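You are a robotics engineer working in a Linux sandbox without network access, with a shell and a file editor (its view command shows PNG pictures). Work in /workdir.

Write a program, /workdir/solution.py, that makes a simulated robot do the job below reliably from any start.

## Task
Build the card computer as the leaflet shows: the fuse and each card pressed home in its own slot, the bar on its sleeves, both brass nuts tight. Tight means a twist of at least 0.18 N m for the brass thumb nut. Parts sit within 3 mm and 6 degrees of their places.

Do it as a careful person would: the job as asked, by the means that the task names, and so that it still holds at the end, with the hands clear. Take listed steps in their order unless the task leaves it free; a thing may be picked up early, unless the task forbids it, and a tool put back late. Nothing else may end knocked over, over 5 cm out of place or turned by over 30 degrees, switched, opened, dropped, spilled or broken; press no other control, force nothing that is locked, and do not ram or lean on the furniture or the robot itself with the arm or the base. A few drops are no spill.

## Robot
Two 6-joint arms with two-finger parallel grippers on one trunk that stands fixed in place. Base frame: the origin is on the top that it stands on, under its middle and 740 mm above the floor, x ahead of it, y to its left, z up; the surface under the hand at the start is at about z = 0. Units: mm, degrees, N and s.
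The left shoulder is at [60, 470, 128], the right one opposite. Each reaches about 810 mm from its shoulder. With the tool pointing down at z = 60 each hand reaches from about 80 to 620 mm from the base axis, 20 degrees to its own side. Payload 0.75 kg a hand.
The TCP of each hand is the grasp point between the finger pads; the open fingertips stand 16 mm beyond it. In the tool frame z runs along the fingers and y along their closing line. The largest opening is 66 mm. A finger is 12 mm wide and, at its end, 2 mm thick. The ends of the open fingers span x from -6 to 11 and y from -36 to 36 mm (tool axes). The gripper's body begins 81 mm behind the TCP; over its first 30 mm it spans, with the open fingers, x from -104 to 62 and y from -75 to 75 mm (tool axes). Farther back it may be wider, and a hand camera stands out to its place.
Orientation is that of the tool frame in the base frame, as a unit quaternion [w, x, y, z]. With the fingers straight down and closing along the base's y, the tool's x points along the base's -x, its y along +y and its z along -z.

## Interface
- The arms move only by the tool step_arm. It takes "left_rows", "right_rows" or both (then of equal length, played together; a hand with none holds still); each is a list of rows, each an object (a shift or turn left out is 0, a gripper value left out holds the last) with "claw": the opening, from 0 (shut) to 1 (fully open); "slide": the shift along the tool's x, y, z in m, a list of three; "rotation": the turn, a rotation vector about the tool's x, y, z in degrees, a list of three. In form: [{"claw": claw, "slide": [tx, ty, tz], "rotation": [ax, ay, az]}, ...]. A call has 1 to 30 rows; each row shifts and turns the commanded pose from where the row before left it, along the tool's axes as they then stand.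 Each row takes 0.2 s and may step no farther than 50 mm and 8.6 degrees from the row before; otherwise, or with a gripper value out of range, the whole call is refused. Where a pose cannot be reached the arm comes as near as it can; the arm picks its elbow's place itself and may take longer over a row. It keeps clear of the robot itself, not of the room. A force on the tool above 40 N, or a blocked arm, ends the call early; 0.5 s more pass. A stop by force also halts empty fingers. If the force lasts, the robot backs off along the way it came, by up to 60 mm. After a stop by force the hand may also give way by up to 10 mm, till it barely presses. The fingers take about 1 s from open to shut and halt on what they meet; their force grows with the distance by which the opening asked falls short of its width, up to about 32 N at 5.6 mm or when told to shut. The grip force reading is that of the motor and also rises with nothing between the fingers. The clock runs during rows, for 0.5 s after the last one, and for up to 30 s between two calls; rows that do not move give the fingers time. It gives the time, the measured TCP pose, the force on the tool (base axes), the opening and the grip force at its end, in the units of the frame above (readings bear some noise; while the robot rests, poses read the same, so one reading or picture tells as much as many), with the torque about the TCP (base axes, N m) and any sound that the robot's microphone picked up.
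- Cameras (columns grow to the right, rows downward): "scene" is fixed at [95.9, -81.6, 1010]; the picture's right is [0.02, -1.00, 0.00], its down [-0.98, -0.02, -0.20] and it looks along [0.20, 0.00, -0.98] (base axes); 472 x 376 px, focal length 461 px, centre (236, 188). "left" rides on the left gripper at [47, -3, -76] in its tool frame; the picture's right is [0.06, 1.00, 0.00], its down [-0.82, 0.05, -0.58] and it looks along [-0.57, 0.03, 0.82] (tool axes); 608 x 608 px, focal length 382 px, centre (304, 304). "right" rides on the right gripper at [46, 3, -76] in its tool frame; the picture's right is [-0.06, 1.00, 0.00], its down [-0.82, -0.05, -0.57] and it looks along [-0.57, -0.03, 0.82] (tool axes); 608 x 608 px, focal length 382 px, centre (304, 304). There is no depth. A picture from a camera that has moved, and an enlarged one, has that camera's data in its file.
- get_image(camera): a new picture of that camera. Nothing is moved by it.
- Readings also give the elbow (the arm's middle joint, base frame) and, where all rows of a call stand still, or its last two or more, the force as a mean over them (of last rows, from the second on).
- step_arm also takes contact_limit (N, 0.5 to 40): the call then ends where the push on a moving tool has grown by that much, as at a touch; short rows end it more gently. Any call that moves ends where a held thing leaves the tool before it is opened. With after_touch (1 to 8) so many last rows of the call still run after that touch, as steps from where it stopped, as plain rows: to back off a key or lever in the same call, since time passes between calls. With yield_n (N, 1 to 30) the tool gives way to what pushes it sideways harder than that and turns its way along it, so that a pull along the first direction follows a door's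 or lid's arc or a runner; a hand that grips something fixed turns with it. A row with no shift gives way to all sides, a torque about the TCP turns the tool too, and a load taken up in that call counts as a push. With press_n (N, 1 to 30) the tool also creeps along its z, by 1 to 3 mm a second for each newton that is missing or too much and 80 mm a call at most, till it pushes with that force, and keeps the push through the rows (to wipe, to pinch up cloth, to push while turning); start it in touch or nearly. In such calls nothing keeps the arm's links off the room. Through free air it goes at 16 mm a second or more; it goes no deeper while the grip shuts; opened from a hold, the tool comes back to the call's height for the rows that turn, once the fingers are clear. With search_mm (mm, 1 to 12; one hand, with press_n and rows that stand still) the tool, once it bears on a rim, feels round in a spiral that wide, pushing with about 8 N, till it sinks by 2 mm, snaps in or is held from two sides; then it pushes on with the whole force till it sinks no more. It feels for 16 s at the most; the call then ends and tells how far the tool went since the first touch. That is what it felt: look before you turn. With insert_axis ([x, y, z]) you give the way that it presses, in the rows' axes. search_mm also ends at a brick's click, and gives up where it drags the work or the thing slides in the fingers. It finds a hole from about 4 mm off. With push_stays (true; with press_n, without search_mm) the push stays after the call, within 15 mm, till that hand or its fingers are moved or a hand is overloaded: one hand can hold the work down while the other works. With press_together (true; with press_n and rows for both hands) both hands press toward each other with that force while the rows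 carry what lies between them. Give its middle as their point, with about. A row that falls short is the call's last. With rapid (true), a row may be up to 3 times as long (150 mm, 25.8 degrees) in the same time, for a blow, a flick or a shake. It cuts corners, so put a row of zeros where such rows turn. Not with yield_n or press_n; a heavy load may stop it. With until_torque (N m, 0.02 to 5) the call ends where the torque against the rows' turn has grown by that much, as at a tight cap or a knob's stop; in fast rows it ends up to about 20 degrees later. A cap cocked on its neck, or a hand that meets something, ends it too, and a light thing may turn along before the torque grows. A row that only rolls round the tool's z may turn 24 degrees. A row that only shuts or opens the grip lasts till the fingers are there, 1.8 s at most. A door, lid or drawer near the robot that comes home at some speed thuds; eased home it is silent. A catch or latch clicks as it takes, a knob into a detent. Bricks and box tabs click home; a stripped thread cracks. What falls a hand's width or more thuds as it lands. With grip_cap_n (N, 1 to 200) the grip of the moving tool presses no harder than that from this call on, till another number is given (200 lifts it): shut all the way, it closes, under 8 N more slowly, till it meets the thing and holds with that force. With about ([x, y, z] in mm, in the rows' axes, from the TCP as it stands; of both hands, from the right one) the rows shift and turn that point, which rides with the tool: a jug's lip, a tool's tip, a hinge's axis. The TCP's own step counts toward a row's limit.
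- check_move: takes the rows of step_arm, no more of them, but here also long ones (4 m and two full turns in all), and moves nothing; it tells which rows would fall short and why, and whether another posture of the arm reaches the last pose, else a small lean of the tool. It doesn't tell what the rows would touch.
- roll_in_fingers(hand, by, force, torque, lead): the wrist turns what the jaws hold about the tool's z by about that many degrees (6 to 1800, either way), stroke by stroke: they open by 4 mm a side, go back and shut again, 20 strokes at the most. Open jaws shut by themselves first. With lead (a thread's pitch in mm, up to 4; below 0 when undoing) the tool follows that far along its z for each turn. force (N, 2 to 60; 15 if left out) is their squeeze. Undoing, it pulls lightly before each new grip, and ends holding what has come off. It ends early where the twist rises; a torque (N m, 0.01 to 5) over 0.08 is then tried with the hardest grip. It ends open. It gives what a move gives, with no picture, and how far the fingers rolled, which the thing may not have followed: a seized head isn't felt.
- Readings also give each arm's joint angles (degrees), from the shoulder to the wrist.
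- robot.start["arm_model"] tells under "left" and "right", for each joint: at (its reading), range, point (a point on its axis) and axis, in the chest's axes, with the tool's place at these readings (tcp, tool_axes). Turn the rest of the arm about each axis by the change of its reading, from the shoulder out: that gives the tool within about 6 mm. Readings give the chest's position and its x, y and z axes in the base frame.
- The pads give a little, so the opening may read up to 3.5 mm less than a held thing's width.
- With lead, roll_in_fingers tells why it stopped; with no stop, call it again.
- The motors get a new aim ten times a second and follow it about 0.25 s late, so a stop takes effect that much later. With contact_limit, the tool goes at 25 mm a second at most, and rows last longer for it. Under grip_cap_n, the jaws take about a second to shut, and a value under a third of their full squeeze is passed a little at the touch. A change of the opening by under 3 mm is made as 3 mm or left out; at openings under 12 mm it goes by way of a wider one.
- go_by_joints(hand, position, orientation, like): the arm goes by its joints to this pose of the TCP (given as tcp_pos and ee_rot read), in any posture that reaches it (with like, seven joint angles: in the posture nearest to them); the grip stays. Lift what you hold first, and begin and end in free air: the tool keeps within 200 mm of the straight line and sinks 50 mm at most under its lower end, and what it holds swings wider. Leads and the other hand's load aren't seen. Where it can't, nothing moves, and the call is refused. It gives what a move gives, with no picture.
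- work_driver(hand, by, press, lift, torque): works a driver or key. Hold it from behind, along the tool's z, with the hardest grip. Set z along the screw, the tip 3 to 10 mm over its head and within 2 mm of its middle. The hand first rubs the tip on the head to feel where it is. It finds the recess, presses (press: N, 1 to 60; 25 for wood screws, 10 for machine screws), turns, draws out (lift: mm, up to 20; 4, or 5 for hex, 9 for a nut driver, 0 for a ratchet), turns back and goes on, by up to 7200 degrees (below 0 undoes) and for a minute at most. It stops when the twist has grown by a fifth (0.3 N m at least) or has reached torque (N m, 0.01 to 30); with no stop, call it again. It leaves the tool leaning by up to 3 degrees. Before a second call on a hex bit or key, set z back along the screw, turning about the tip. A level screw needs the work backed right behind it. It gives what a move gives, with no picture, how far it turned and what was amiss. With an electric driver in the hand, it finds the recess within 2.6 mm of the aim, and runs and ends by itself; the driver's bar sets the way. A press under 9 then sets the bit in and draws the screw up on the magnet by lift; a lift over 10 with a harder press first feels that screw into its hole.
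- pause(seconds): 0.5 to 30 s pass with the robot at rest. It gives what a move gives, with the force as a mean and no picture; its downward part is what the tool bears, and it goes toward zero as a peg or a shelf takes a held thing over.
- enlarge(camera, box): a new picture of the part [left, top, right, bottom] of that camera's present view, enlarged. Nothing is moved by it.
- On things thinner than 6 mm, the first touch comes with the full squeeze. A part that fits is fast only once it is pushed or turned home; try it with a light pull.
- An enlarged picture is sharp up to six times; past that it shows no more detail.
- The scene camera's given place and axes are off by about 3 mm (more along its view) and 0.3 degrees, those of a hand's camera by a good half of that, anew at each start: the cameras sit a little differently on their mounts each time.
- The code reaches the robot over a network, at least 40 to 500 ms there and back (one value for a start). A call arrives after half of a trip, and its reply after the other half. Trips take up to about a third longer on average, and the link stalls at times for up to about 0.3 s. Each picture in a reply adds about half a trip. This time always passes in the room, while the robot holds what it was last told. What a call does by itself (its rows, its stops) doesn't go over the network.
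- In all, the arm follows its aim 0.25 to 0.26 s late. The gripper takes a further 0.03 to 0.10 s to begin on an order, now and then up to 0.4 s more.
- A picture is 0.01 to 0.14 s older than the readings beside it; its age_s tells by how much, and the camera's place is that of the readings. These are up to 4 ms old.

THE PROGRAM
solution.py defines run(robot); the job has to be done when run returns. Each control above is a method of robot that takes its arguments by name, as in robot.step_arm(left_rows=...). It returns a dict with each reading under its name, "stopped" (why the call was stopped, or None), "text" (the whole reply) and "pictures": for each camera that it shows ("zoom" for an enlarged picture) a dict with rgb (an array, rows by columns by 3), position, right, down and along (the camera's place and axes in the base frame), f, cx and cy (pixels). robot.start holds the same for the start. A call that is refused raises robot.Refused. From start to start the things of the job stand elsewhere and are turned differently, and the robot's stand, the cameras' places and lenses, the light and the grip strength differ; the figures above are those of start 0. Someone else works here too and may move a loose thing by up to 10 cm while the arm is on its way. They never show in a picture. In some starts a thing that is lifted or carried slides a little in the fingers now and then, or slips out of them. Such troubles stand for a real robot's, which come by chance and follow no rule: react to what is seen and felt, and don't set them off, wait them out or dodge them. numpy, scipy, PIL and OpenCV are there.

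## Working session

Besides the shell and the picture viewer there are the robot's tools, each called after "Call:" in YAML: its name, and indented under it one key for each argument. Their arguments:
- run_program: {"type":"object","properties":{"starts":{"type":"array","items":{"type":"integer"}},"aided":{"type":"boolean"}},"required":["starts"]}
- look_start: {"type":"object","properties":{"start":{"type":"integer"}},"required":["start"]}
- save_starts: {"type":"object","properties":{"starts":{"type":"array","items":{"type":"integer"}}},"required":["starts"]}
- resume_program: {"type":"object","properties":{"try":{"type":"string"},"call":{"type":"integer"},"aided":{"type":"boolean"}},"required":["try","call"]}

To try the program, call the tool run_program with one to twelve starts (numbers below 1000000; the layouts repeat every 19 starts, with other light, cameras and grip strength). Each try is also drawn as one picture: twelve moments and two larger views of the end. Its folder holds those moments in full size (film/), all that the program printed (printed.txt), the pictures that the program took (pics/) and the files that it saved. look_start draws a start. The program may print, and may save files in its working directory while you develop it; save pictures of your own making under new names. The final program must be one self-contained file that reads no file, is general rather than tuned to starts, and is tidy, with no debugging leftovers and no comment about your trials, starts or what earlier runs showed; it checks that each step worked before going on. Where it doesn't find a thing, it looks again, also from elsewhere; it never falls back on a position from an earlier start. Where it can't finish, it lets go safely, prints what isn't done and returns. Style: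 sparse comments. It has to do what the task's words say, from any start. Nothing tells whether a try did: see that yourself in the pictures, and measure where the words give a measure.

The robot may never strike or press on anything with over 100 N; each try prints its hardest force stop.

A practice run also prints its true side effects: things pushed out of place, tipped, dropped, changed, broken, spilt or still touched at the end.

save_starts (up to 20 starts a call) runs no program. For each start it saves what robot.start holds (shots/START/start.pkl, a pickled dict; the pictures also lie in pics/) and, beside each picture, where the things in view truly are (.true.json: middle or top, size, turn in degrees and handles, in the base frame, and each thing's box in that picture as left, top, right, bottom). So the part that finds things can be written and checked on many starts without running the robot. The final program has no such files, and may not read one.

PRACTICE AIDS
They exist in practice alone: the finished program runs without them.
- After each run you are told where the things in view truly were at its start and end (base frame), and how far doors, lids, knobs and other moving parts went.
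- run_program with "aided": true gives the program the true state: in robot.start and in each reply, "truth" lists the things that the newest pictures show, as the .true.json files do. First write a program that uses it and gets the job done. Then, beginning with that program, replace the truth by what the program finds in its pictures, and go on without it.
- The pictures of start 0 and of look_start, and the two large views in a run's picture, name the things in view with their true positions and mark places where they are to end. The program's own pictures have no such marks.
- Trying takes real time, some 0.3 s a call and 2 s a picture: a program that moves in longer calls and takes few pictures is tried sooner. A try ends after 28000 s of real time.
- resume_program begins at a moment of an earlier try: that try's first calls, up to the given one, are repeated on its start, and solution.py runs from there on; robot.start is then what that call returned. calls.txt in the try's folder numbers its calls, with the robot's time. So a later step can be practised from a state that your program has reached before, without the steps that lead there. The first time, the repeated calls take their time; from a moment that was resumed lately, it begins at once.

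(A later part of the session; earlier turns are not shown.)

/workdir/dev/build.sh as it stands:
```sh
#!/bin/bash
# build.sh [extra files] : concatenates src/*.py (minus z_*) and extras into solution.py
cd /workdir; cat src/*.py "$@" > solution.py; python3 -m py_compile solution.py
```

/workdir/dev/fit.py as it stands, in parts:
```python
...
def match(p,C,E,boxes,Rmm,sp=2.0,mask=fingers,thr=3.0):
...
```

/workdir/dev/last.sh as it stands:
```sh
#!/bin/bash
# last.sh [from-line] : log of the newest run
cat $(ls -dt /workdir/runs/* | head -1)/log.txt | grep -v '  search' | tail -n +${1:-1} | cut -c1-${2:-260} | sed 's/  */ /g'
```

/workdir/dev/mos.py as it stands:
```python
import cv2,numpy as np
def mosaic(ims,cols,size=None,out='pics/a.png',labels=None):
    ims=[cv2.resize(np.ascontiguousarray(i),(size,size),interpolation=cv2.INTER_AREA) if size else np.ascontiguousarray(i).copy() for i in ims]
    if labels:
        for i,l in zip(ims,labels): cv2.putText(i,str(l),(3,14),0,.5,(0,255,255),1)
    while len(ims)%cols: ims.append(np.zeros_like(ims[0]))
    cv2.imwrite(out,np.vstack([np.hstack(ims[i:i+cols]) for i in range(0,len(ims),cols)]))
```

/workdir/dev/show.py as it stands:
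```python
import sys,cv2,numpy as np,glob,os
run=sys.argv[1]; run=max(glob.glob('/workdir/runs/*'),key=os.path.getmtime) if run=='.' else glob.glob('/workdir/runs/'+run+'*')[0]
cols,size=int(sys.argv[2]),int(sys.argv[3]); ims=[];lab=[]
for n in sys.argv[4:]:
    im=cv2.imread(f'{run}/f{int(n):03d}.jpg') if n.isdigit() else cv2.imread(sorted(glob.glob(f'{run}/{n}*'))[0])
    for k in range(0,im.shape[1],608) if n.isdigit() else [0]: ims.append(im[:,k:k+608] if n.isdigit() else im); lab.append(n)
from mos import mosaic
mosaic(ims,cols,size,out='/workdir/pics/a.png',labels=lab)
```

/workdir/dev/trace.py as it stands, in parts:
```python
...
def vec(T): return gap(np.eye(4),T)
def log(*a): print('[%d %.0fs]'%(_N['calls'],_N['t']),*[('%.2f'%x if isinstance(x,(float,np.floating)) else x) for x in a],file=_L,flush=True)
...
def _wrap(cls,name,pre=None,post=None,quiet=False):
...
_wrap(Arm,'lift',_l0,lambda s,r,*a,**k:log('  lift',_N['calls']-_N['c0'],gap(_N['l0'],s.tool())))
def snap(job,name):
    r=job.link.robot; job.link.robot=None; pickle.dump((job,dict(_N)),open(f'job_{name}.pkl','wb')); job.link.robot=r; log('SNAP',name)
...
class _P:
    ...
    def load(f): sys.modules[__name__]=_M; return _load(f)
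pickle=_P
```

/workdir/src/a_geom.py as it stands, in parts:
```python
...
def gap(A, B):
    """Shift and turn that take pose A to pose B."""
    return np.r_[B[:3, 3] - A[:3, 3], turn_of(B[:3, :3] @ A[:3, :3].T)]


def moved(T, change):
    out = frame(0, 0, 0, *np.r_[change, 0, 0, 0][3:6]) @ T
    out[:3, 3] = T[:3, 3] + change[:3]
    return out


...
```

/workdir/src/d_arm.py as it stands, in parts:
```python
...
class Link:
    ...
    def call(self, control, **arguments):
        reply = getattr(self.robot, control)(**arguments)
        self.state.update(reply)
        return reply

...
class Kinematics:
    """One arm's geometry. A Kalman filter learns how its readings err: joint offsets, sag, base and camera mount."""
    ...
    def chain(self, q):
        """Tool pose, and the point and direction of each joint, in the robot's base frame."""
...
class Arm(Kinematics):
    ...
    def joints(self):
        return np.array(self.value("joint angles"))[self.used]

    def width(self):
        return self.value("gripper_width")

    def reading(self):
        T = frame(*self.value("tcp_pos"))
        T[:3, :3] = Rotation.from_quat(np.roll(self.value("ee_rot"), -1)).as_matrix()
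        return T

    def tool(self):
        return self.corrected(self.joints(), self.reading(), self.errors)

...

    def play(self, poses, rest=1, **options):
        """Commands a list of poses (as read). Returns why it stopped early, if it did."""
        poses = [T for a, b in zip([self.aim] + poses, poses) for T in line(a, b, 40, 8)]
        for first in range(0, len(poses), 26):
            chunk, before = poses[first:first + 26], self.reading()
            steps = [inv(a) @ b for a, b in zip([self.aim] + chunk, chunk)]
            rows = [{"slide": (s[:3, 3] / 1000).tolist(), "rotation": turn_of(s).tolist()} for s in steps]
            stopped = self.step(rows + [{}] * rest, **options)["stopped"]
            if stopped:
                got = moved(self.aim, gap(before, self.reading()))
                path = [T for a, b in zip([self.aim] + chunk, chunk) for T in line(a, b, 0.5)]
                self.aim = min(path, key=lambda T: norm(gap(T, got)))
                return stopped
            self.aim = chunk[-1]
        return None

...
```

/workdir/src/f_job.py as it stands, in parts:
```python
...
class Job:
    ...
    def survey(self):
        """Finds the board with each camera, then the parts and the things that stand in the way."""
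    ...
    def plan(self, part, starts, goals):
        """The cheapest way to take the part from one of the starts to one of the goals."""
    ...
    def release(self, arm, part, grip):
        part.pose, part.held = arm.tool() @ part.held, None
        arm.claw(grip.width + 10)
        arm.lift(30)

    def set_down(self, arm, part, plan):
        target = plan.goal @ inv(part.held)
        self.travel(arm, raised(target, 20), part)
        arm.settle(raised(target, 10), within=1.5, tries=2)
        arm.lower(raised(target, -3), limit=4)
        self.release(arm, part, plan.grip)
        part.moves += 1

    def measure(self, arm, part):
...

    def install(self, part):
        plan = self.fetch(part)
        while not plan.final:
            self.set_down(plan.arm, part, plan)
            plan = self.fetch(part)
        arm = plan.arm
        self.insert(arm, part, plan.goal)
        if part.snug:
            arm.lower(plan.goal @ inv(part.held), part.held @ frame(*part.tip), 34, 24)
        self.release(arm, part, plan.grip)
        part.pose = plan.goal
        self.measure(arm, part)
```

```bash
cd /workdir && python3 - <<'E'
p='src/f_job.py'; s=open(p).read()
s=s.replace('''        self.release(arm, part, plan.grip)
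        part.pose = plan.goal
''','''        if isinstance(part, Nut):
            self.screw(arm, part)
        self.release(arm, part, plan.grip)
        part.pose = plan.goal
''')
s=s.replace('''    def install(self, part):''','''    def screw(self, arm, part):
        for _ in range(6):
            reply = arm.roll(by=1080, lead=1.0, force=15, torque=0.3)
            if "twist" in str(reply["stopped"]):
                break

    def install(self, part):''')
open(p,'w').write(s)
p='src/d_arm.py'; s=open(p).read()
s=s.replace('''    def play(self, poses''','''    def roll(self, **options):
        lag = gap(self.reading(), self.aim)
        reply = self.link.call("roll_in_fingers", hand=self.side, **options)
        self.aim = moved(self.reading(), lag)
        return reply

    def play(self, poses''')
open(p,'w').write(s)
p='dev/trace.py'; s=open(p).read()
s=s.replace("def snap(job","_wrap(Arm,'roll',None,lambda s,r,*a,**k:log('  roll',k,vec(s.tool())[:3],s.width(),'|',r['stopped'],'|',[l for l in r['text'].split('\\n') if not l.startswith(('left_','right_','chest','time'))]))\ndef snap(job")
open(p,'w').write(s)
E
cat > dev/e11.py <<'E'
def run(robot):
  try:
    job=Job(robot); job.survey(); snap(job,'sur')
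    for i,part in enumerate(job.bench.parts):
        job.install(part); snap(job,str(i))
  except Exception: log(traceback.format_exc())
E
dev/build.sh dev/trace.py dev/e11.py
```

```text
(no output)
```

Call:
run_program:
  starts: [2]

```text
start 2: the program ran to its end; ended at 1095 s after 674 calls; force stops 0; side effects: cc sleeve is still touched; picture: runs/019_start2/film.png
truly, at the start (base frame, mm): holding bar middle [286.0, -262.0, 18.0], turned -98.0 degrees; spacer sleeve middle [436.0, 133.0, 46.0], turned 79.0 degrees; spacer sleeve middle [427.0, 88.0, 46.0], turned 79.0 degrees; processor card middle [289.0, 90.0, 44.0], turned -102.0 degrees; memory card middle [195.0, 110.0, 44.0], turned -102.0 degrees; program card middle [352.0, 78.0, 44.0], turned -102.0 degrees; video card middle [226.0, 103.0, 44.0], turned -102.0 degrees; sound card middle [320.0, 84.0, 44.0], turned -102.0 degrees; serial card middle [258.0, 97.0, 44.0], turned -102.0 degrees; green blade fuse middle [217.0, -183.0, 4.0], turned 0.0 degrees; brass thumb nut middle [134.0, -161.0, 7.0], turned 100.0 degrees; brass thumb nut middle [161.0, -51.0, 7.0], turned -51.0 degrees; black thumb nut middle [335.0, 371.0, 79.0], turned -90.0 degrees; burnt regulator module middle [290.0, 462.0, 29.0], turned -90.0 degrees; red scrap tray middle [405.0, 483.0, 14.0], turned -90.0 degrees; pink bar rest middle [286.0, -262.0, 7.0], turned -98.0 degrees
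truly, at the end (base frame, mm): holding bar middle [286.0, -262.0, 18.0], turned -98.0 degrees; spacer sleeve middle [434.0, 131.0, 46.0], turned 78.0 degrees; spacer sleeve middle [451.0, -96.0, 165.0], turned 128.0 degrees; processor card middle [260.0, -97.0, 52.0], turned -90.0 degrees; memory card middle [292.0, -97.0, 52.0], turned -90.0 degrees; program card middle [324.0, -97.0, 52.0], turned -90.0 degrees; video card middle [356.0, -97.0, 52.0], turned -90.0 degrees; sound card middle [388.0, -98.0, 57.0], turned -90.0 degrees; serial card middle [420.0, -97.0, 52.0], turned -90.0 degrees; green blade fuse middle [228.0, -139.0, 31.0], turned 90.0 degrees; brass thumb nut middle [134.0, -161.0, 7.0], turned 100.0 degrees; brass thumb nut middle [161.0, -51.0, 7.0], turned -51.0 degrees; computer leaflet middle [600.0, -122.0, 133.0], turned -88.0 degrees; black thumb nut middle [335.0, 255.0, 79.0], turned -90.0 degrees; pink card holder middle [273.0, 90.0, 18.0], turned -103.0 degrees; pink peg holder middle [424.0, 82.0, 13.0], turned -101.0 degrees
```

```bash
cd /workdir; dev/last.sh 1 330
```

```text
[28 59s] SNAP sur
[28 59s] FETCH video card
[28 59s] plan video card 1.50 right True pick [74.8 38.2 62.2 -1.2 58.1 -4.3] lean 20 put [ 46.8 17.3 95.8 15.4 52.2 -52.3] lean 20 
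[32 80s] locate right False [ 0. 0. 0. 0. -0. 0.]
[32 80s] fit f001 0.82 82 moved [ 1.2 0.5 -1.2 -0.3 -0.6 0.3] at [-112.4 201.5 5.3 -0.3 -1.6 -11.5]
[37 91s] settle True 4 [ 0.9 0. -0.3 -0. 0.2 0.1]
[42 98s] lower 5 [1.1 0.3 0.3 0. 0.1 0.1] left -0.3 F 100/3 95/2 89/2 83/1 82/2
[43 99s] claw 0 10.80 30.70
[53 112s] lift 10 [-0.7 0.2 43.6 -1.2 0.6 0.5]
[53 112s] ALIGN video card
[56 124s] watch True [-88.5 182.8 194.4]
[58 124s] fit f002 0.88 219 moved [ 0.4 -1.9 1.4 0.1 -0.4 -0. ] at [16. -1.4 77.1 -1. -0.1 0.2]
[63 137s] settle True 5 [-0.2 0.3 0.4 0. -0.1 -0. ]
[73 151s] lower 10 [ 0.3 -0.6 -4. -0.3 0.1 0. ] left 4.0 F 120/2 114/3 108/3 102/4 98/4 96/15 95/13 94/17 94/18 94/0
[82 162s] lower 9 [-0.1 -0.9 0.3 -0.5 0. 0.3] left -0.5 F 94/8 94/15 94/18 93/20 93/20 93/23 90/18 89/27 90/1
[90 173s] lift 7 [-0.6 0.2 30.6 -1.6 0.5 0.5]
[92 173s] fit f003 0.84 185 moved [ 0.2 0.3 0.2 -0.2 0.1 0.1] at [16.2 0.3 14. -0.2 0.1 0.1]
[92 173s] SNAP 0
[92 173s] FETCH sound card
[92 173s] plan sound card 10.14 right True pick [ 63.7 32.4 77.6 10.2 34.7 -23. ] lean 35 put [ 38.9 17.6 100.6 37.3 44.5 -75.4] lean 35 
[97 186s] locate right False [ 0. -0. -0. -0. 0. 0.]
[97 186s] fit f004 0.73 73 moved [ 0.7 0.6 0.9 0. -0.2 0.5] at [-18.2 181.3 6.6 -0.1 -2.3 -11.5]
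[100 193s] settle True 2 [-0.2 -0.5 -0.8 -0.3 0. 0.2]
[105 200s] lower 5 [ 0.9 -0.1 0.2 -0.3 -0.1 0.1] left -0.2 F 102/2 97/4 92/2 88/4 83/2
[106 201s] claw 0 10.80 30.60
[116 214s] lift 10 [-0.5 1. 46.2 -1.6 0.1 0.4]
[116 214s] ALIGN sound card
[119 226s] watch True [-59.6 182.7 200.4]
[121 226s] fit f005 0.87 236 moved [ 0.3 -0.7 0.3 -0.6 -0.4 -0. ] at [46. 0.5 79.5 -1. -0.1 0. ]
[127 241s] settle True 6 [ 0.3 0.1 0.9 -0.1 -0.2 0.1]
[144 262s] lower 17 [-0.6 0.4 -5.1 -0.5 0.1 0.5] left 4.8 F 122/2 118/12 117/14 117/13 116/15 114/14 108/3 105/9 103/9 103/11 101/10 99/11 97/11 95/13 95/17 95/17 95/1
[163 284s] lower 19 [-0.9 -0.4 -1.8 -0.7 0.2 0.4] left 1.9 F 95/10 95/11 95/16 95/20 95/20 95/22 95/23 95/25 95/28 94/30 94/32 94/32 94/34 93/35 93/34 92/34 92/36 92/36 92/1
[171 296s] lift 7 [-0.3 0.4 29.8 -1.9 1.1 1. ]
[173 296s] fit f006 0.45 177 moved [ 2.1 -2.6 2.7 -0.3 -1.1 0. ] at [50.1 -2.6 16.5 -0.3 -1.1 0. ]
[173 296s] SNAP 1
[173 296s] FETCH serial card
[173 296s] plan serial card 5.46 right True pick [71.2 35.2 69.3 1.3 49.2 -9.8] lean 25 put [ 39.5 24. 86.6 21.8 54.3 -62. ] lean 25 
[178 310s] locate right False [ 0. -0. 0. -0. 0. 0.]
[178 310s] fit f007 0.90 81 moved [ 0. -0.6 1.1 0. -0.3 -0.9] at [-82.2 193.2 6.3 -0. -1.8 -12.1]
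[181 317s] settle True 2 [-0. -0.4 -0.9 0. -0.1 0.2]
[187 325s] lower 6 [ 0.8 0.3 1.2 0. -0. 0.2] left -1.2 F 103/3 97/2 93/2 88/2 84/3 82/2
[188 326s] claw 0 10.80 30.70
[198 339s] lift 10 [-0.3 0.7 45.6 -1.7 0.5 0.4]
[198 339s] ALIGN serial card
[201 352s] watch True [-28. 184.5 193.6]
[203 352s] fit f008 0.90 243 moved [ 0.7 0.4 1.4 0.1 -0.8 -0.1] at [77.5 2. 75.4 -0.8 0.1 -0.2]
[211 371s] settle False 8 [-0.5 -0.2 -0.7 0.1 -0.1 -0.1]
[223 387s] lower 12 [-0.2 0.1 -6.7 -0.2 0.1 -0.1] left 6.4 F 123/3 118/5 112/2 106/3 99/2 97/6 96/15 96/11 96/13 96/17 96/18 96/-2
[235 401s] lower 12 [ 0.1 -0.8 0.3 -0.4 0.1 -0.1] left -0.5 F 96/6 96/11 96/16 96/18 96/20 96/21 95/22 95/23 93/21 89/20 89/23 89/-1
[243 412s] lift 7 [ 0.1 0.5 29.9 -1.6 0.8 0.2]
[245 412s] fit f009 0.72 179 moved [-2.1 0.5 0.3 0.2 1.6 1. ] at [77.9 0.5 14.1 0.2 1.6 1. ]
[245 412s] SNAP 2
[245 412s] FETCH processor card
[245 412s] plan processor card 3.41 right True pick [ 68.4 36.3 67.1 0.3 49.9 -11.9] lean 25 put [ 56.2 5.2 114.6 19.6 40. -48. ] lean 25 
[251 427s] locate right False [ 0. -0. 0. -0. 0. 0.]
[251 427s] fit f010 0.91 74 moved [-1.2 0.3 -2. 0. 0.4 -0.1] at [-49.5 188.3 4.1 -0.3 -2.9 -11.9]
[254 434s] settle True 2 [-0. -0.5 0.1 -0. 0.2 -0.1]
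[259 441s] lower 5 [ 0.4 -0.4 -0.3 -0. 0.1 -0.2] left 0.3 F 99/2 93/3 87/2 82/2 82/2
[260 442s] claw 0 10.80 31.50
[270 455s] lift 10 [-0.3 0.5 45.3 -1.4 0.4 0.3]
[270 455s] ALIGN processor card
[273 466s] watch True [-186.1 183.3 192.1]
[275 466s] fit f011 0.83 239 moved [ 0.9 -3.1 2.5 0. -0.8 -0.2] at [-80.1 -3.9 76.7 -1.4 -0.4 -0.1]
[283 486s] settle False 8 [ 0.5 -1.3 -0.6 -0.5 -0.1 0.1]
[289 494s] lower 6 [ -0.3 1.1 -26.1 -0.5 -0.1 -0. ] left 26.9 F 122/2 117/6 117/11 116/15 116/16 115/-1
[293 499s] lift 4 [-0.3 0.6 13.1 -0.8 0. 0.4]
[293 499s] ALIGN processor card
[297 502s] fit f012 0.86 244 moved [-0.1 1.8 0. 1.8 0.2 0.3] at [-79.1 2.1 81.3 1.6 0.2 0.4]
[301 512s] settle True 4 [ 0.3 -0.1 1.2 0.1 -0.1 -0. ]
[310 525s] lower 9 [ 0.1 -0.4 -6.1 -0.5 0.1 -0.3] left 6.1 F 120/2 113/3 108/2 102/3 96/4 95/14 95/17 95/17 95/-2
[319 536s] lower 9 [-0.2 -1.1 0.2 -0.6 0. -0.2] left -0.3 F 94/11 95/17 95/19 93/16 92/18 91/15 89/18 88/24 88/-1
[326 545s] lift 6 [-0.6 -0.2 29.6 -1. 0.1 0.1]
[328 545s] fit f013 0.84 212 moved [ 0.5 0.5 0.1 0.1 -0.6 -0.1] at [-79.5 0.5 13.9 0.1 -0.6 -0.1]
[328 545s] SNAP 3
[328 545s] FETCH memory card
[328 545s] plan memory card 1.33 right True pick [78.6 34.3 70.6 -3.9 48.6 0.4] lean 25 put [ 52.1 8.4 110.3 20.8 42.4 -52.3] lean 25 
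[334 559s] locate right False [ 0. -0. 0. -0. 0. -0.]
[334 559s] fit f014 0.79 80 moved [-1.7 -0.9 0.5 0.1 0.2 -0.5] at [-145.7 205.9 5.9 -0.2 -1.9 -12.1]
[337 566s] settle True 2 [ 0.2 -0.6 -0.1 -0.2 -0.2 0.2]
[342 573s] lower 5 [ 0.6 0.4 0.4 0.1 -0.2 0.1] left -0.4 F 100/2 96/3 90/2 84/3 83/2
[343 574s] claw 0 10.80 31.20
[353 587s] lift 10 [-0.4 0.1 44.7 -1.3 0.5 0.5]
[353 587s] ALIGN memory card
[356 598s] watch True [-153.9 183.2 196.6]
[358 598s] fit f015 0.82 230 moved [ 0.8 0.6 1.4 0.4 -0.9 -0.3] at [-47.8 0.1 78.4 -0.7 -0.6 -0.3]
[366 618s] settle False 8 [-0.3 -0.6 0.5 -0.1 -0.2 0. ]
[381 638s] lower 15 [ 0.2 -0.5 -3.7 -0.5 0.4 0. ] left 3.6 F 121/3 117/3 111/2 105/2 99/2 96/8 95/12 94/15 94/16 94/16 93/16 94/16 93/17 93/18 93/-2
[390 648s] lower 9 [ 0.1 -1.3 0.1 -0.8 0.4 -0.2] left -0.1 F 93/4 93/8 93/13 93/17 93/20 92/16 91/18 89/25 89/-4
[397 658s] lift 6 [-0.9 0.3 29.6 -0.9 0.4 0.6]
[399 658s] fit f016 0.71 177 moved [-0.2 0.2 0.3 -0. -0.3 0.1] at [-48.2 0.2 14.1 -0. -0.3 0.1]
[399 658s] SNAP 4
[399 658s] FETCH program card
[399 658s] plan program card 1.77 right True pick [ 60.7 37. 67.5 8.6 45.2 -24.6] lean 30 put [ 46.8 10.6 109. 29.3 41. -63.6] lean 30 
[405 671s] locate right False [-0. 0. 0. -0. 0. -0.]
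[405 671s] fit f017 0.76 76 moved [-1.2 -1.1 -1.7 -0.2 -0.5 -1.1] at [ 11.9 174.2 4.1 -0.4 -2.9 -12. ]
[408 678s] settle True 2 [-0.2 -1. -2.7 -0.2 0.1 -0. ]
[414 686s] lower 6 [ 0.6 0.2 1.5 0. 0.1 -0.3] left -1.5 F 101/2 95/2 92/3 89/3 86/2 80/2
[415 687s] claw 0 10.80 30.80
[425 700s] lift 10 [-0.2 0.5 46. -1.5 0.3 -0.2]
[425 700s] ALIGN program card
[428 712s] watch True [-121.8 182.5 204.1]
[429 712s] locate right False [-0. 0. -0. -0. -0. -0.]
[430 712s] fit f018 0.92 136 moved [ 0.7 -3.7 3.9 -0.5 -0.5 -0.1] at [-16.4 -4. 86.1 -0.9 -0.5 -0.2]
[433 720s] settle True 3 [-0.1 0.5 1.1 -0.1 -0. -0.1]
[446 736s] lower 13 [ -1.8 6.2 -19.9 0.1 0. 0.1] left 19.0 F 116/2 115/14 115/15 114/14 114/13 111/14 111/14 109/13 108/14 106/13 106/16 106/15 107/7
[451 743s] lift 5 [ 1.4 -0.8 21.1 -0.8 0.5 0.8]
[451 743s] ALIGN program card
[454 746s] locate right False [ 0. 0. 0. 0. -0. 0.]
[455 746s] fit f019 0.89 147 moved [-0.3 8.9 0.4 9.1 0.5 -0.2] at [-15. 8.6 82.1 8.8 0.6 -0.1]
[458 754s] settle True 3 [ 0.4 -0.1 0.3 0.1 0.1 -0.1]
[472 771s] lower 14 [ -1.9 8.3 -17.5 0.3 0.1 0.6] left 16.8 F 118/3 115/13 114/14 112/15 110/13 108/13 105/14 105/15 105/16 104/16 104/15 104/18 104/19 104/8
[478 779s] lift 6 [ 0.5 0.6 23.1 -0.7 0.6 1. ]
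[478 779s] ALIGN program card
[482 782s] fit f020 0.82 252 moved [-1.6 12.9 2.1 11.6 0.9 0.9] at [-16.8 12.4 85.2 11.7 0.5 1.2]
[488 797s] settle True 6 [ 0.1 0.3 -1. -0.2 -0.1 0.1]
[497 808s] lower 9 [ -1.6 6.1 -19.3 0. 0.1 0.2] left 18.9 F 119/3 114/2 112/15 110/12 107/13 105/12 104/16 104/16 105/5
[502 815s] lift 5 [ 1.2 -0.5 20.7 -0.3 0.7 0.4]
[502 815s] ALIGN program card
[505 818s] locate right False [ 0. 0. 0. -0. 0. 0.]
[506 818s] fit f021 0.91 140 moved [ 0.3 9. 0.7 9.8 0.1 -0. ] at [-16.9 6.8 83.8 9.7 -0. 0.3]
[510 828s] settle True 4 [-0.2 -0.3 -0.3 0. 0.1 0. ]
[520 841s] lower 10 [ -2.1 8.4 -18.3 0.6 0.5 0.3] left 17.0 F 117/1 113/5 109/13 106/13 102/11 102/12 102/13 102/16 101/16 103/-0
[525 848s] lift 5 [-0. 1.1 22.7 0.2 0.7 0.6]
[525 848s] ALIGN program card
[529 851s] fit f022 0.82 247 moved [-0.6 12.7 1.7 11.6 0.5 0. ] at [-17.7 9.7 82.9 11.1 0.6 0.2]
[537 871s] settle True 8 [-0.3 0.2 0.1 -0. -0.2 0. ]
[553 892s] lower 16 [-0.2 -0.4 -0.4 -0.5 0.5 -0.1] left 0.3 F 115/2 108/2 104/3 98/2 93/3 89/9 88/16 88/14 87/15 86/16 86/18 85/14 83/16 83/17 83/17 83/-3
[561 901s] lower 8 [-0.8 -1. -0.1 -0.4 0.3 -0. ] left -0.1 F 83/2 83/6 83/10 82/11 82/12 82/19 82/22 82/-3
[568 910s] lift 6 [ 0. -0.2 29.5 -0.5 0.5 0.8]
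[570 910s] fit f023 0.80 165 moved [ 1.2 -0.2 -0.3 -0.1 -0.9 -0.3] at [-14.8 -0.2 13.5 -0.1 -0.9 -0.3]
[570 910s] SNAP 5
[570 910s] FETCH fuse
[570 910s] plan fuse 4.53 right True pick [ 41.6 -0. 149.3 81.4 30.3 56.3] lean 41 put [ 92.5 17. 125. -67.4 62.7 136.9] lean 55 
[577 932s] locate right True [-0.9 -1.6 -1.5 -0.1 0.1 -0.1]
[577 932s] fit f024 0.96 79 moved [ 1.8 1.4 -5.2 -6.7 -2.5 -1. ] at [-122.4 -81.3 4.3 68.1 68.7 -69.7]
[580 939s] settle True 2 [-0.8 -0. 0.5 0.2 -0.1 -0.3]
[586 947s] lower 6 [ 0.1 -0.2 0.2 -0.3 -0. -0.2] left -0.2 F 33/3 28/2 23/3 19/2 16/2 15/2
[587 948s] claw 0 27.80 31.20
[591 953s] lift 4 [ 0. -0.2 14.2 -0.7 0. 0.5]
[591 953s] ALIGN fuse
[595 969s] watch True [-56. 161.9 189.3]
[597 969s] fit f025 0.80 129 moved [-0.1 -0.2 0.2 0.3 0.8 -0. ] at [-111. -42.3 55. -0.1 0.4 -0. ]
[600 977s] settle True 3 [-0.3 0.3 0.4 0.2 -0.1 0.1]
[608 987s] lower 8 [ 0.1 -0.3 -5. 0.1 0.9 -0.3] left 5.0 F 57/1 54/8 52/8 51/12 51/11 51/12 50/11 50/5
[618 999s] lower 10 [-0.1 -0.2 0.2 0. 1.3 -0.3] left -0.3 F 50/10 50/15 49/18 45/11 45/18 45/19 45/22 45/26 45/30 45/9
[625 1008s] lift 6 [-0.2 0.5 31. -0.7 0.6 -0.8]
[627 1008s] fit f026 0.71 137 moved [ 0.7 0.7 -0.3 1.6 -2.9 -0.6] at [-111.3 -41.4 25.9 1.6 -2.9 -0.6]
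[627 1008s] SNAP 6
[627 1008s] FETCH sleeve
[627 1008s] plan sleeve 4.42 right True pick [56.9 41.2 64.1 2.7 33.4 -6.2] lean 40 put [ 30.7 32.1 79.8 41.9 62.7 -93.1] lean 40 
[634 1029s] locate right False [ 0. -0. 0. -0. -0. 0.]
[634 1029s] fit f027 0.90 58 moved [ 0.8 0.7 0.7 0.1 -0.1 -0. ] at [ 87. 185.3 6.2 0.1 -0.1 -0. ]
[638 1038s] settle True 3 [-0.3 -0.8 -1.4 0.1 0.3 0. ]
[643 1045s] lower 5 [0.4 0.2 0.2 0.2 0.2 0.3] left -0.2 F 100/2 95/3 90/3 86/3 82/2
[644 1046s] claw 0 12.20 31.70
[652 1057s] lift 8 [-0.3 1.3 32.2 -1.3 0.3 -0.1]
[652 1057s] ALIGN sleeve
[655 1070s] watch True [ 7.3 182.6 263.1]
[656 1070s] locate right False [ 0. 0. 0. 0. 0. -0.]
[657 1070s] fit f028 0.77 96 moved [ 0.9 -2.2 0.2 -0.5 -0.2 0. ] at [112.9 -1. 107.4 -0.9 2.1 45.1]
[661 1080s] settle True 4 [-0.4 0.1 -1.2 -0.2 0. -0.1]
[668 1089s] lower 7 [ 0.5 -3.4 -98.8 -1.1 -0. -0.1] left 98.8 F 185/3 184/12 184/10 184/12 184/13 184/14 184/3
[670 1091s] lift 2 [ 1. -2.4 7.5 -1.5 -0.1 0.1]
[670 1091s] ALIGN sleeve
[673 1094s] locate right False [ 0. -0. 0. -0. -0. -0.]
[674 1094s] locate left False [-0. -0. 0. 0. -0. -0.]
[674 1094s] fit f029 0.00 0 moved [0. 0. 0. 0. 0. 0.] at [112.3 0.2 122.8 -0.2 0. 45.1]
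[674 1094s] TROUBLE in align the sleeve doesn't show in the hand
[674 1094s] Traceback (most recent call last):
 File "solution.py", line 1334, in run
 job.install(part); snap(job,str(i))
 ~~~~~~~~~~~^^^^^^
 File "solution.py", line 1242, in install
 self.insert(arm, part, plan.goal)
 ~~~~~~~~~~~^^^^^^^^^^^^^^^^^^^^^^
 File "solution.py", line 1204, in insert
 self.align(arm, part, goal)
 ~~~~~~~~~~^^^^^^^^^^^^^^^^^
 File "solution.py", line 1287, in w
 try: r=g(self,*a,**k)
 ~^^^^^^^^^^^^^
 File "solution.py", line 1197, in align
 raise Trouble(f"the {part.name} doesn't show in the hand")
<run_path>.Trouble: the sleeve doesn't show in the hand
```

```bash
cd /workdir/dev && python3 show.py . 4 400 5 6 20 18 28; ls ../runs/019_start2/pics | tail -4
```

```text
730_right.json
730_right.png
731_zoom.json
731_zoom.png
```

View /workdir/pics/a.png

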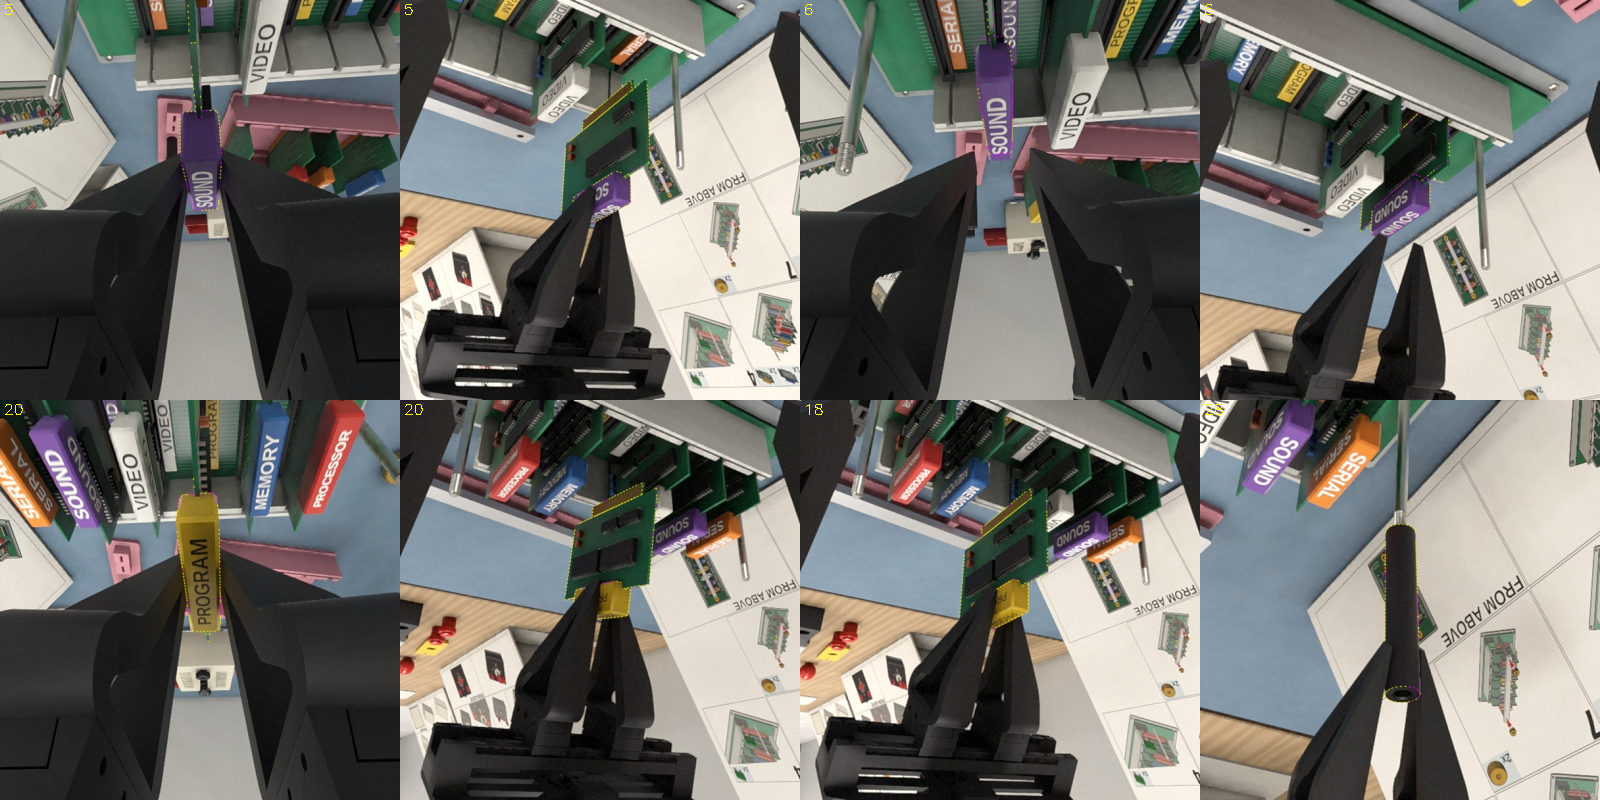

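```bash
cd /workdir/dev && cat > k2.py <<'E'
from lib import *
np.set_printoptions(precision=2,suppress=True,linewidth=200)
def loads(k,q):
    T,points,axes=k.chain(q)
    masses = np.array([points[1] + points[2], points[2] + points[4], 1.2 * points[4] + 0.8 * T[:3, 3]]) / 2
    return np.array([(masses[first:] - points[j]).sum(0) @ [axes[j, 1], -axes[j, 0], 0] for j, first in ((1, 0), (2, 1), (3, 2), (4, 2))])/1200
for run,st in (('019_start2',2),('018_start10',10),('018_start16',16),('018_start7',7)):
  S=pickle.load(open(f'/workdir/shots/{st}/start.pkl','rb')); D=np.loadtxt(f'/workdir/runs/{run}/joints.txt')
  for side in (0,1):
    k=Kinematics(S,('right','left')[side]); d=D[(D[:,1]==side)]; prev=np.r_[d[:1,9:15],d[:-1,9:15]]; mv=d[:,9:15]-prev
    E=d[:,3:9]-d[:,9:15]; Ld=np.array([loads(k,q) for q in d[:,9:15]]); o=[]
    for j in range(6):
        sel=(abs(mv[:,j])>1.0)&(abs(d[:,17])<7)
        A=np.c_[np.ones(len(d)),np.sign(mv[:,j])]
        if 1<=j<=4: A=np.c_[A,Ld[:,j-1]]
        c=np.linalg.lstsq(A[sel],E[sel,j],rcond=None)[0]; o.append('j%d %s r%.2f'%(j,c,np.std(A[sel]@c-E[sel,j])))
    print(run,side,len(d),' '.join(o))
D=np.loadtxt('/workdir/runs/019_start2/joints.txt')
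for r in D:
    if r[0] in (652,653,654,658,659,660,661,662,663,434,433,432,435) and r[1]==0: print(int(r[0]),r[3:9]-r[9:15],r[15:18],r[21:24])
E
python3 k2.py
```

```text
019_start2 0 547 j0 [-0.17  0.07] r0.28 j1 [ 0.64  0.68 -1.89] r0.54 j2 [-1.33  0.28  4.04] r0.54 j3 [0.53 0.21 1.14] r0.41 j4 [-0.06  0.15 -7.69] r0.32 j5 [-0.35  0.23] r0.35
019_start2 1 29 j0 [-0.6   0.19] r0.27 j1 [ 0.87  0.73 -3.31] r0.28 j2 [-0.89  0.27  1.88] r0.41 j3 [ 0.76 -0.01 -9.56] r0.31 j4 [ 0.21  0.28 -4.91] r0.20 j5 [-0.47  0.11] r0.30
018_start10 0 8 j0 [ 0.13 -0.14] r0.39 j1 [ 0.68  0.69 -1.69] r0.10 j2 [ 1.35  0.39 -4.35] r0.13 j3 [  -0.01   -0.33 -148.49] r0.26 j4 [ 0.09  0.24 -2.76] r0.10 j5 [0.18 0.22] r0.42
018_start10 1 7 j0 [0.05 0.21] r0.58 j1 [ 1.17  0.63 -2.01] r0.09 j2 [ 1.97  0.17 -6.54] r0.16 j3 [   0.48   -1.21 -672.92] r0.00 j4 [0.36 0.23 0.88] r0.28 j5 [0.1 0.1] r0.48
018_start16 0 8 j0 [-0.11 -0.09] r0.17 j1 [ 0.36  0.81 -2.45] r0.13 j2 [-4.55  0.43 12.24] r0.14 j3 [  0.19  -0.08 -80.88] r0.15 j4 [  0.04   0.21 -24.27] r0.12 j5 [-0.14  0.02] r0.21
018_start16 1 7 j0 [-0.49 -0.01] r0.27 j1 [ 0.67  0.88 -2.69] r0.22 j2 [ 22.07   0.27 -60.82] r0.21 j3 [ 0.17  0.54 95.73] r0.00 j4 [0.14 0.06 1.09] r0.32 j5 [-0.23  0.11] r0.28
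018_start7 0 8 j0 [-0.08  0.1 ] r0.12 j1 [ 0.46  0.74 -2.07] r0.11 j2 [-4.34  0.41 11.48] r0.21 j3 [   0.11   -0.22 -102.96] r0.22 j4 [ -0.16  -0.02 -80.53] r0.13 j5 [-0.15  0.18] r0.22
018_start7 1 7 j0 [-0.41  0.11] r0.09 j1 [ 0.62  0.81 -2.91] r0.13 j2 [-2.69  0.15  7.47] r0.28 j3 [ 0.21  0.28 33.68] r0.00 j4 [ -0.14   0.27 -18.44] r0.21 j5 [-0.18  0.13] r0.24
432 [-0.01  0.42  0.34  0.63 -0.21 -0.54] [0.7 0.3 2.6] [-15.37   0.61 123.95]
433 [ 0.11  0.42  0.03  0.4   0.   -0.12] [ 0.3 -0.7  0.5] [-15.95  -0.44 121.9 ]
434 [ 0.11  0.31  0.31  0.46 -0.32  0.07] [ 0.8 -0.3  2.4] [-15.76   0.28 116.33]
435 [ 0.16  0.69  0.65  0.63 -0.66 -0.11] [ 0.1 -7.7 14.2] [-15.03   0.6  114.93]
652 [-0.07 -2.73 -0.14  0.53  0.03 -0.03] [ 0.1 -1.6 -4.6] [ 82.26 183.23 113.23]
653 [-0.11 -1.43  1.99  0.34 -1.14  0.1 ] [ -7.1 -11.2  -4.3] [ 81.4  186.55 247.78]
654 [-0.21 -2.5   1.21  0.35 -0.72 -0.57] [8.6 5.4 0.6] [115.47  -1.61 183.1 ]
658 [-0.09 -0.86  0.84  0.73 -0.24 -0.56] [4.7 3.2 1.2] [112.73  -4.91 201.63]
659 [-0.06 -0.33  0.77  0.56 -0.07 -0.24] [2.1 0.5 2.2] [112.39  -3.5  197.72]
660 [ 0.01 -0.03  0.65  0.39 -0.08 -0.42] [1.4 0.8 2.8] [112.04  -3.5  194.21]
661 [ 0.09 -0.15  0.83  0.39 -0.25 -0.26] [1.8 0.2 3.4] [112.94  -3.5  190.82]
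662 [ 0.11 -0.04  0.59  0.28 -0.22 -0.16] [2.3 0.2 2.9] [112.2   -3.64 185.22]
663 [ 0.05  0.08  1.11 -0.1  -0.37 -0.47] [ 4.7  1.1 11.9] [112.6   -1.55 184.39]
```

```bash
cd /workdir/dev && cat > k3.py <<'E'
import numpy as np,re,sys
np.set_printoptions(precision=2,suppress=True,linewidth=200)
run=sys.argv[1]
D=np.loadtxt(f'/workdir/runs/{run}/joints.txt'); ix={int(r[0]):r for r in D}
for l in open(f'/workdir/runs/{run}/log.txt'):
    m=re.match(r'\[(\d+) .*settle \w+ (\d+)',l)
    if m:
        c,n=int(m[1]),int(m[2])
        if all(c+k in ix for k in (0,1,2)):
            a,b,d=ix[c],ix[c+1],ix[c+2]; E=lambda r:r[3:9]-r[9:15]
            print(c,'step1',b[21:24]-a[21:24],'step2',d[21:24]-b[21:24],'dE',E(b)-E(a),'dq',b[3:9]-a[3:9],'F%.0f'%b[17])
E
python3 k3.py 019_start2 | sed 's/  */ /g'
```

```text
37 step1 [ 0.26 0.26 -4.94] step2 [-0.44 -0.43 -4.88] dE [-0.03 -0.04 0.1 0.02 -0.06 -0.05] dq [-0.04 0.19 0.62 0.01 -0.81 -0.04] F3
63 step1 [-0.53 0.28 -5.3 ] step2 [ 0.05 0.38 -6.01] dE [-0.06 0.03 0.13 0.06 -0.26 -0.06] dq [ 0.02 0.37 0.66 0.16 -1. -0.29] F2
100 step1 [-0.23 -0.01 -3.99] step2 [ 0.05 0.18 -5.6 ] dE [ 0.02 0.07 0.05 -0.19 -0.06 0.18] dq [-0. 0.26 0.56 0.2 -0.8 -0.25] F2
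127 step1 [ 0.86 0.61 -3.5 ] step2 [-0.02 -0.65 -4.07] dE [-0.04 0.17 0.23 0.17 -0.07 -0.17] dq [-0.01 0.48 0.53 0.52 -0.81 -0.8 ] F2
181 step1 [-0.21 -0.29 -3.69] step2 [-0.04 0.19 -5.69] dE [ 0. 0.2 -0.14 -0.08 0.1 0.19] dq [-0.01 0.18 0.66 0.01 -0.84 -0.02] F3
211 step1 [-0.96 0.72 -3. ] step2 [-0.64 -0.47 -5.29] dE [-0.12 0.3 0.06 0.03 -0.09 -0.13] dq [ 0.01 0.26 0.77 0.21 -0.97 -0.42] F3
254 step1 [-0.23 -0.02 -4.63] step2 [-0.3 -0.7 -5.88] dE [-0. 0.03 0. -0.11 0.02 0.03] dq [-0.01 0.17 0.67 0.02 -0.84 -0.04] F2
283 step1 [-0.36 0.83 -2.76] step2 [-0.1 -0.65 -5.16] dE [-0.11 0.11 0.51 0.03 -0.6 0.03] dq [-0.08 0.42 0.72 0.4 -1.05 -0.62] F2
301 step1 [-0.23 -0.37 -3.89] step2 [ 0.52 0.82 -6.58] dE [ 0.11 0.26 0.06 -0.28 -0.34 0.34] dq [-0.02 0.47 0.65 0.3 -1.06 -0.46] F2
337 step1 [ 0.13 -0.23 -5.49] step2 [-0. 0.41 -3.99] dE [-0. -0.04 -0.03 0.01 0.07 -0.02] dq [-0.02 0.18 0.66 -0.03 -0.85 0.04] F2
366 step1 [-0.93 -0.48 -4.32] step2 [-0.13 0.43 -4.19] dE [-0.1 0.41 -0.26 0.02 0.2 0.06] dq [-0.01 0.39 0.73 0.34 -1.05 -0.52] F3
408 step1 [-0.65 -0.29 -4.36] step2 [-0.27 -0.51 -6.09] dE [-0.07 -0.08 0.36 0.11 -0.53 -0.08] dq [-0.02 0.14 0.73 0.12 -0.86 -0.17] F2
433 step1 [ 0.19 0.72 -5.57] step2 [ 0.73 0.32 -1.4 ] dE [ 0.01 -0.12 0.27 0.06 -0.32 0.19] dq [ 0.03 0.5 0.56 0.49 -0.95 -0.68] F2
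458 step1 [-0.1 0.01 -5.01] step2 [ 0.83 0.23 -2.37] dE [ 0. 0.17 -0.08 -0.12 0.02 0.05] dq [-0.02 0.42 0.63 0.22 -1. -0.39] F3
488 step1 [ 0.39 0.49 -3.02] step2 [-0.15 0.4 -5.39] dE [-0.03 0.29 0.13 0.07 -0.08 -0.08] dq [ 0. 0.35 0.67 0.04 -1.02 -0.08] F3
510 step1 [-0.37 -0. -3.7 ] step2 [ 0.48 -0.11 -4.12] dE [-0.06 0.26 0.03 0.05 -0.08 -0.07] dq [-0. 0.23 0.82 -0.01 -1.04 0.05] F1
537 step1 [ 0.04 1.37 -3.34] step2 [-0.67 -1.19 -7.08] dE [-0.02 0.22 0.21 -0.11 0.07 0.01] dq [ 0.02 0.22 0.8 -0. -1. 0.17] F2
580 step1 [-1.22 0.35 -3.98] step2 [ 0.48 0.22 -4.85] dE [ 0. 0.19 0.04 0.34 -0.38 -0.3 ] dq [ 0.08 0.98 0.37 2.43 -0.75 -2.63] F3
600 step1 [-0.02 -0.13 -5.19] step2 [-0.39 0.61 -2.72] dE [ 0. 0. 0.06 -0.16 -0.14 0.07] dq [ 0.02 0.88 0.12 -0.43 -0.39 1.03] F1
638 step1 [-0.45 -0.35 -6. ] step2 [-0.13 -0.75 -5.34] dE [-0.05 0. -0.2 0.12 0.23 -0.23] dq [-0.01 0.17 0.67 0.06 -0.84 -0.08] F2
661 step1 [-0.74 -0.13 -5.59] step2 [ 0.4 2.09 -0.84] dE [ 0.03 0.12 -0.24 -0.12 0.03 0.1 ] dq [ 0.02 0.1 0.89 0.17 -0.78 -0.63] F3
```

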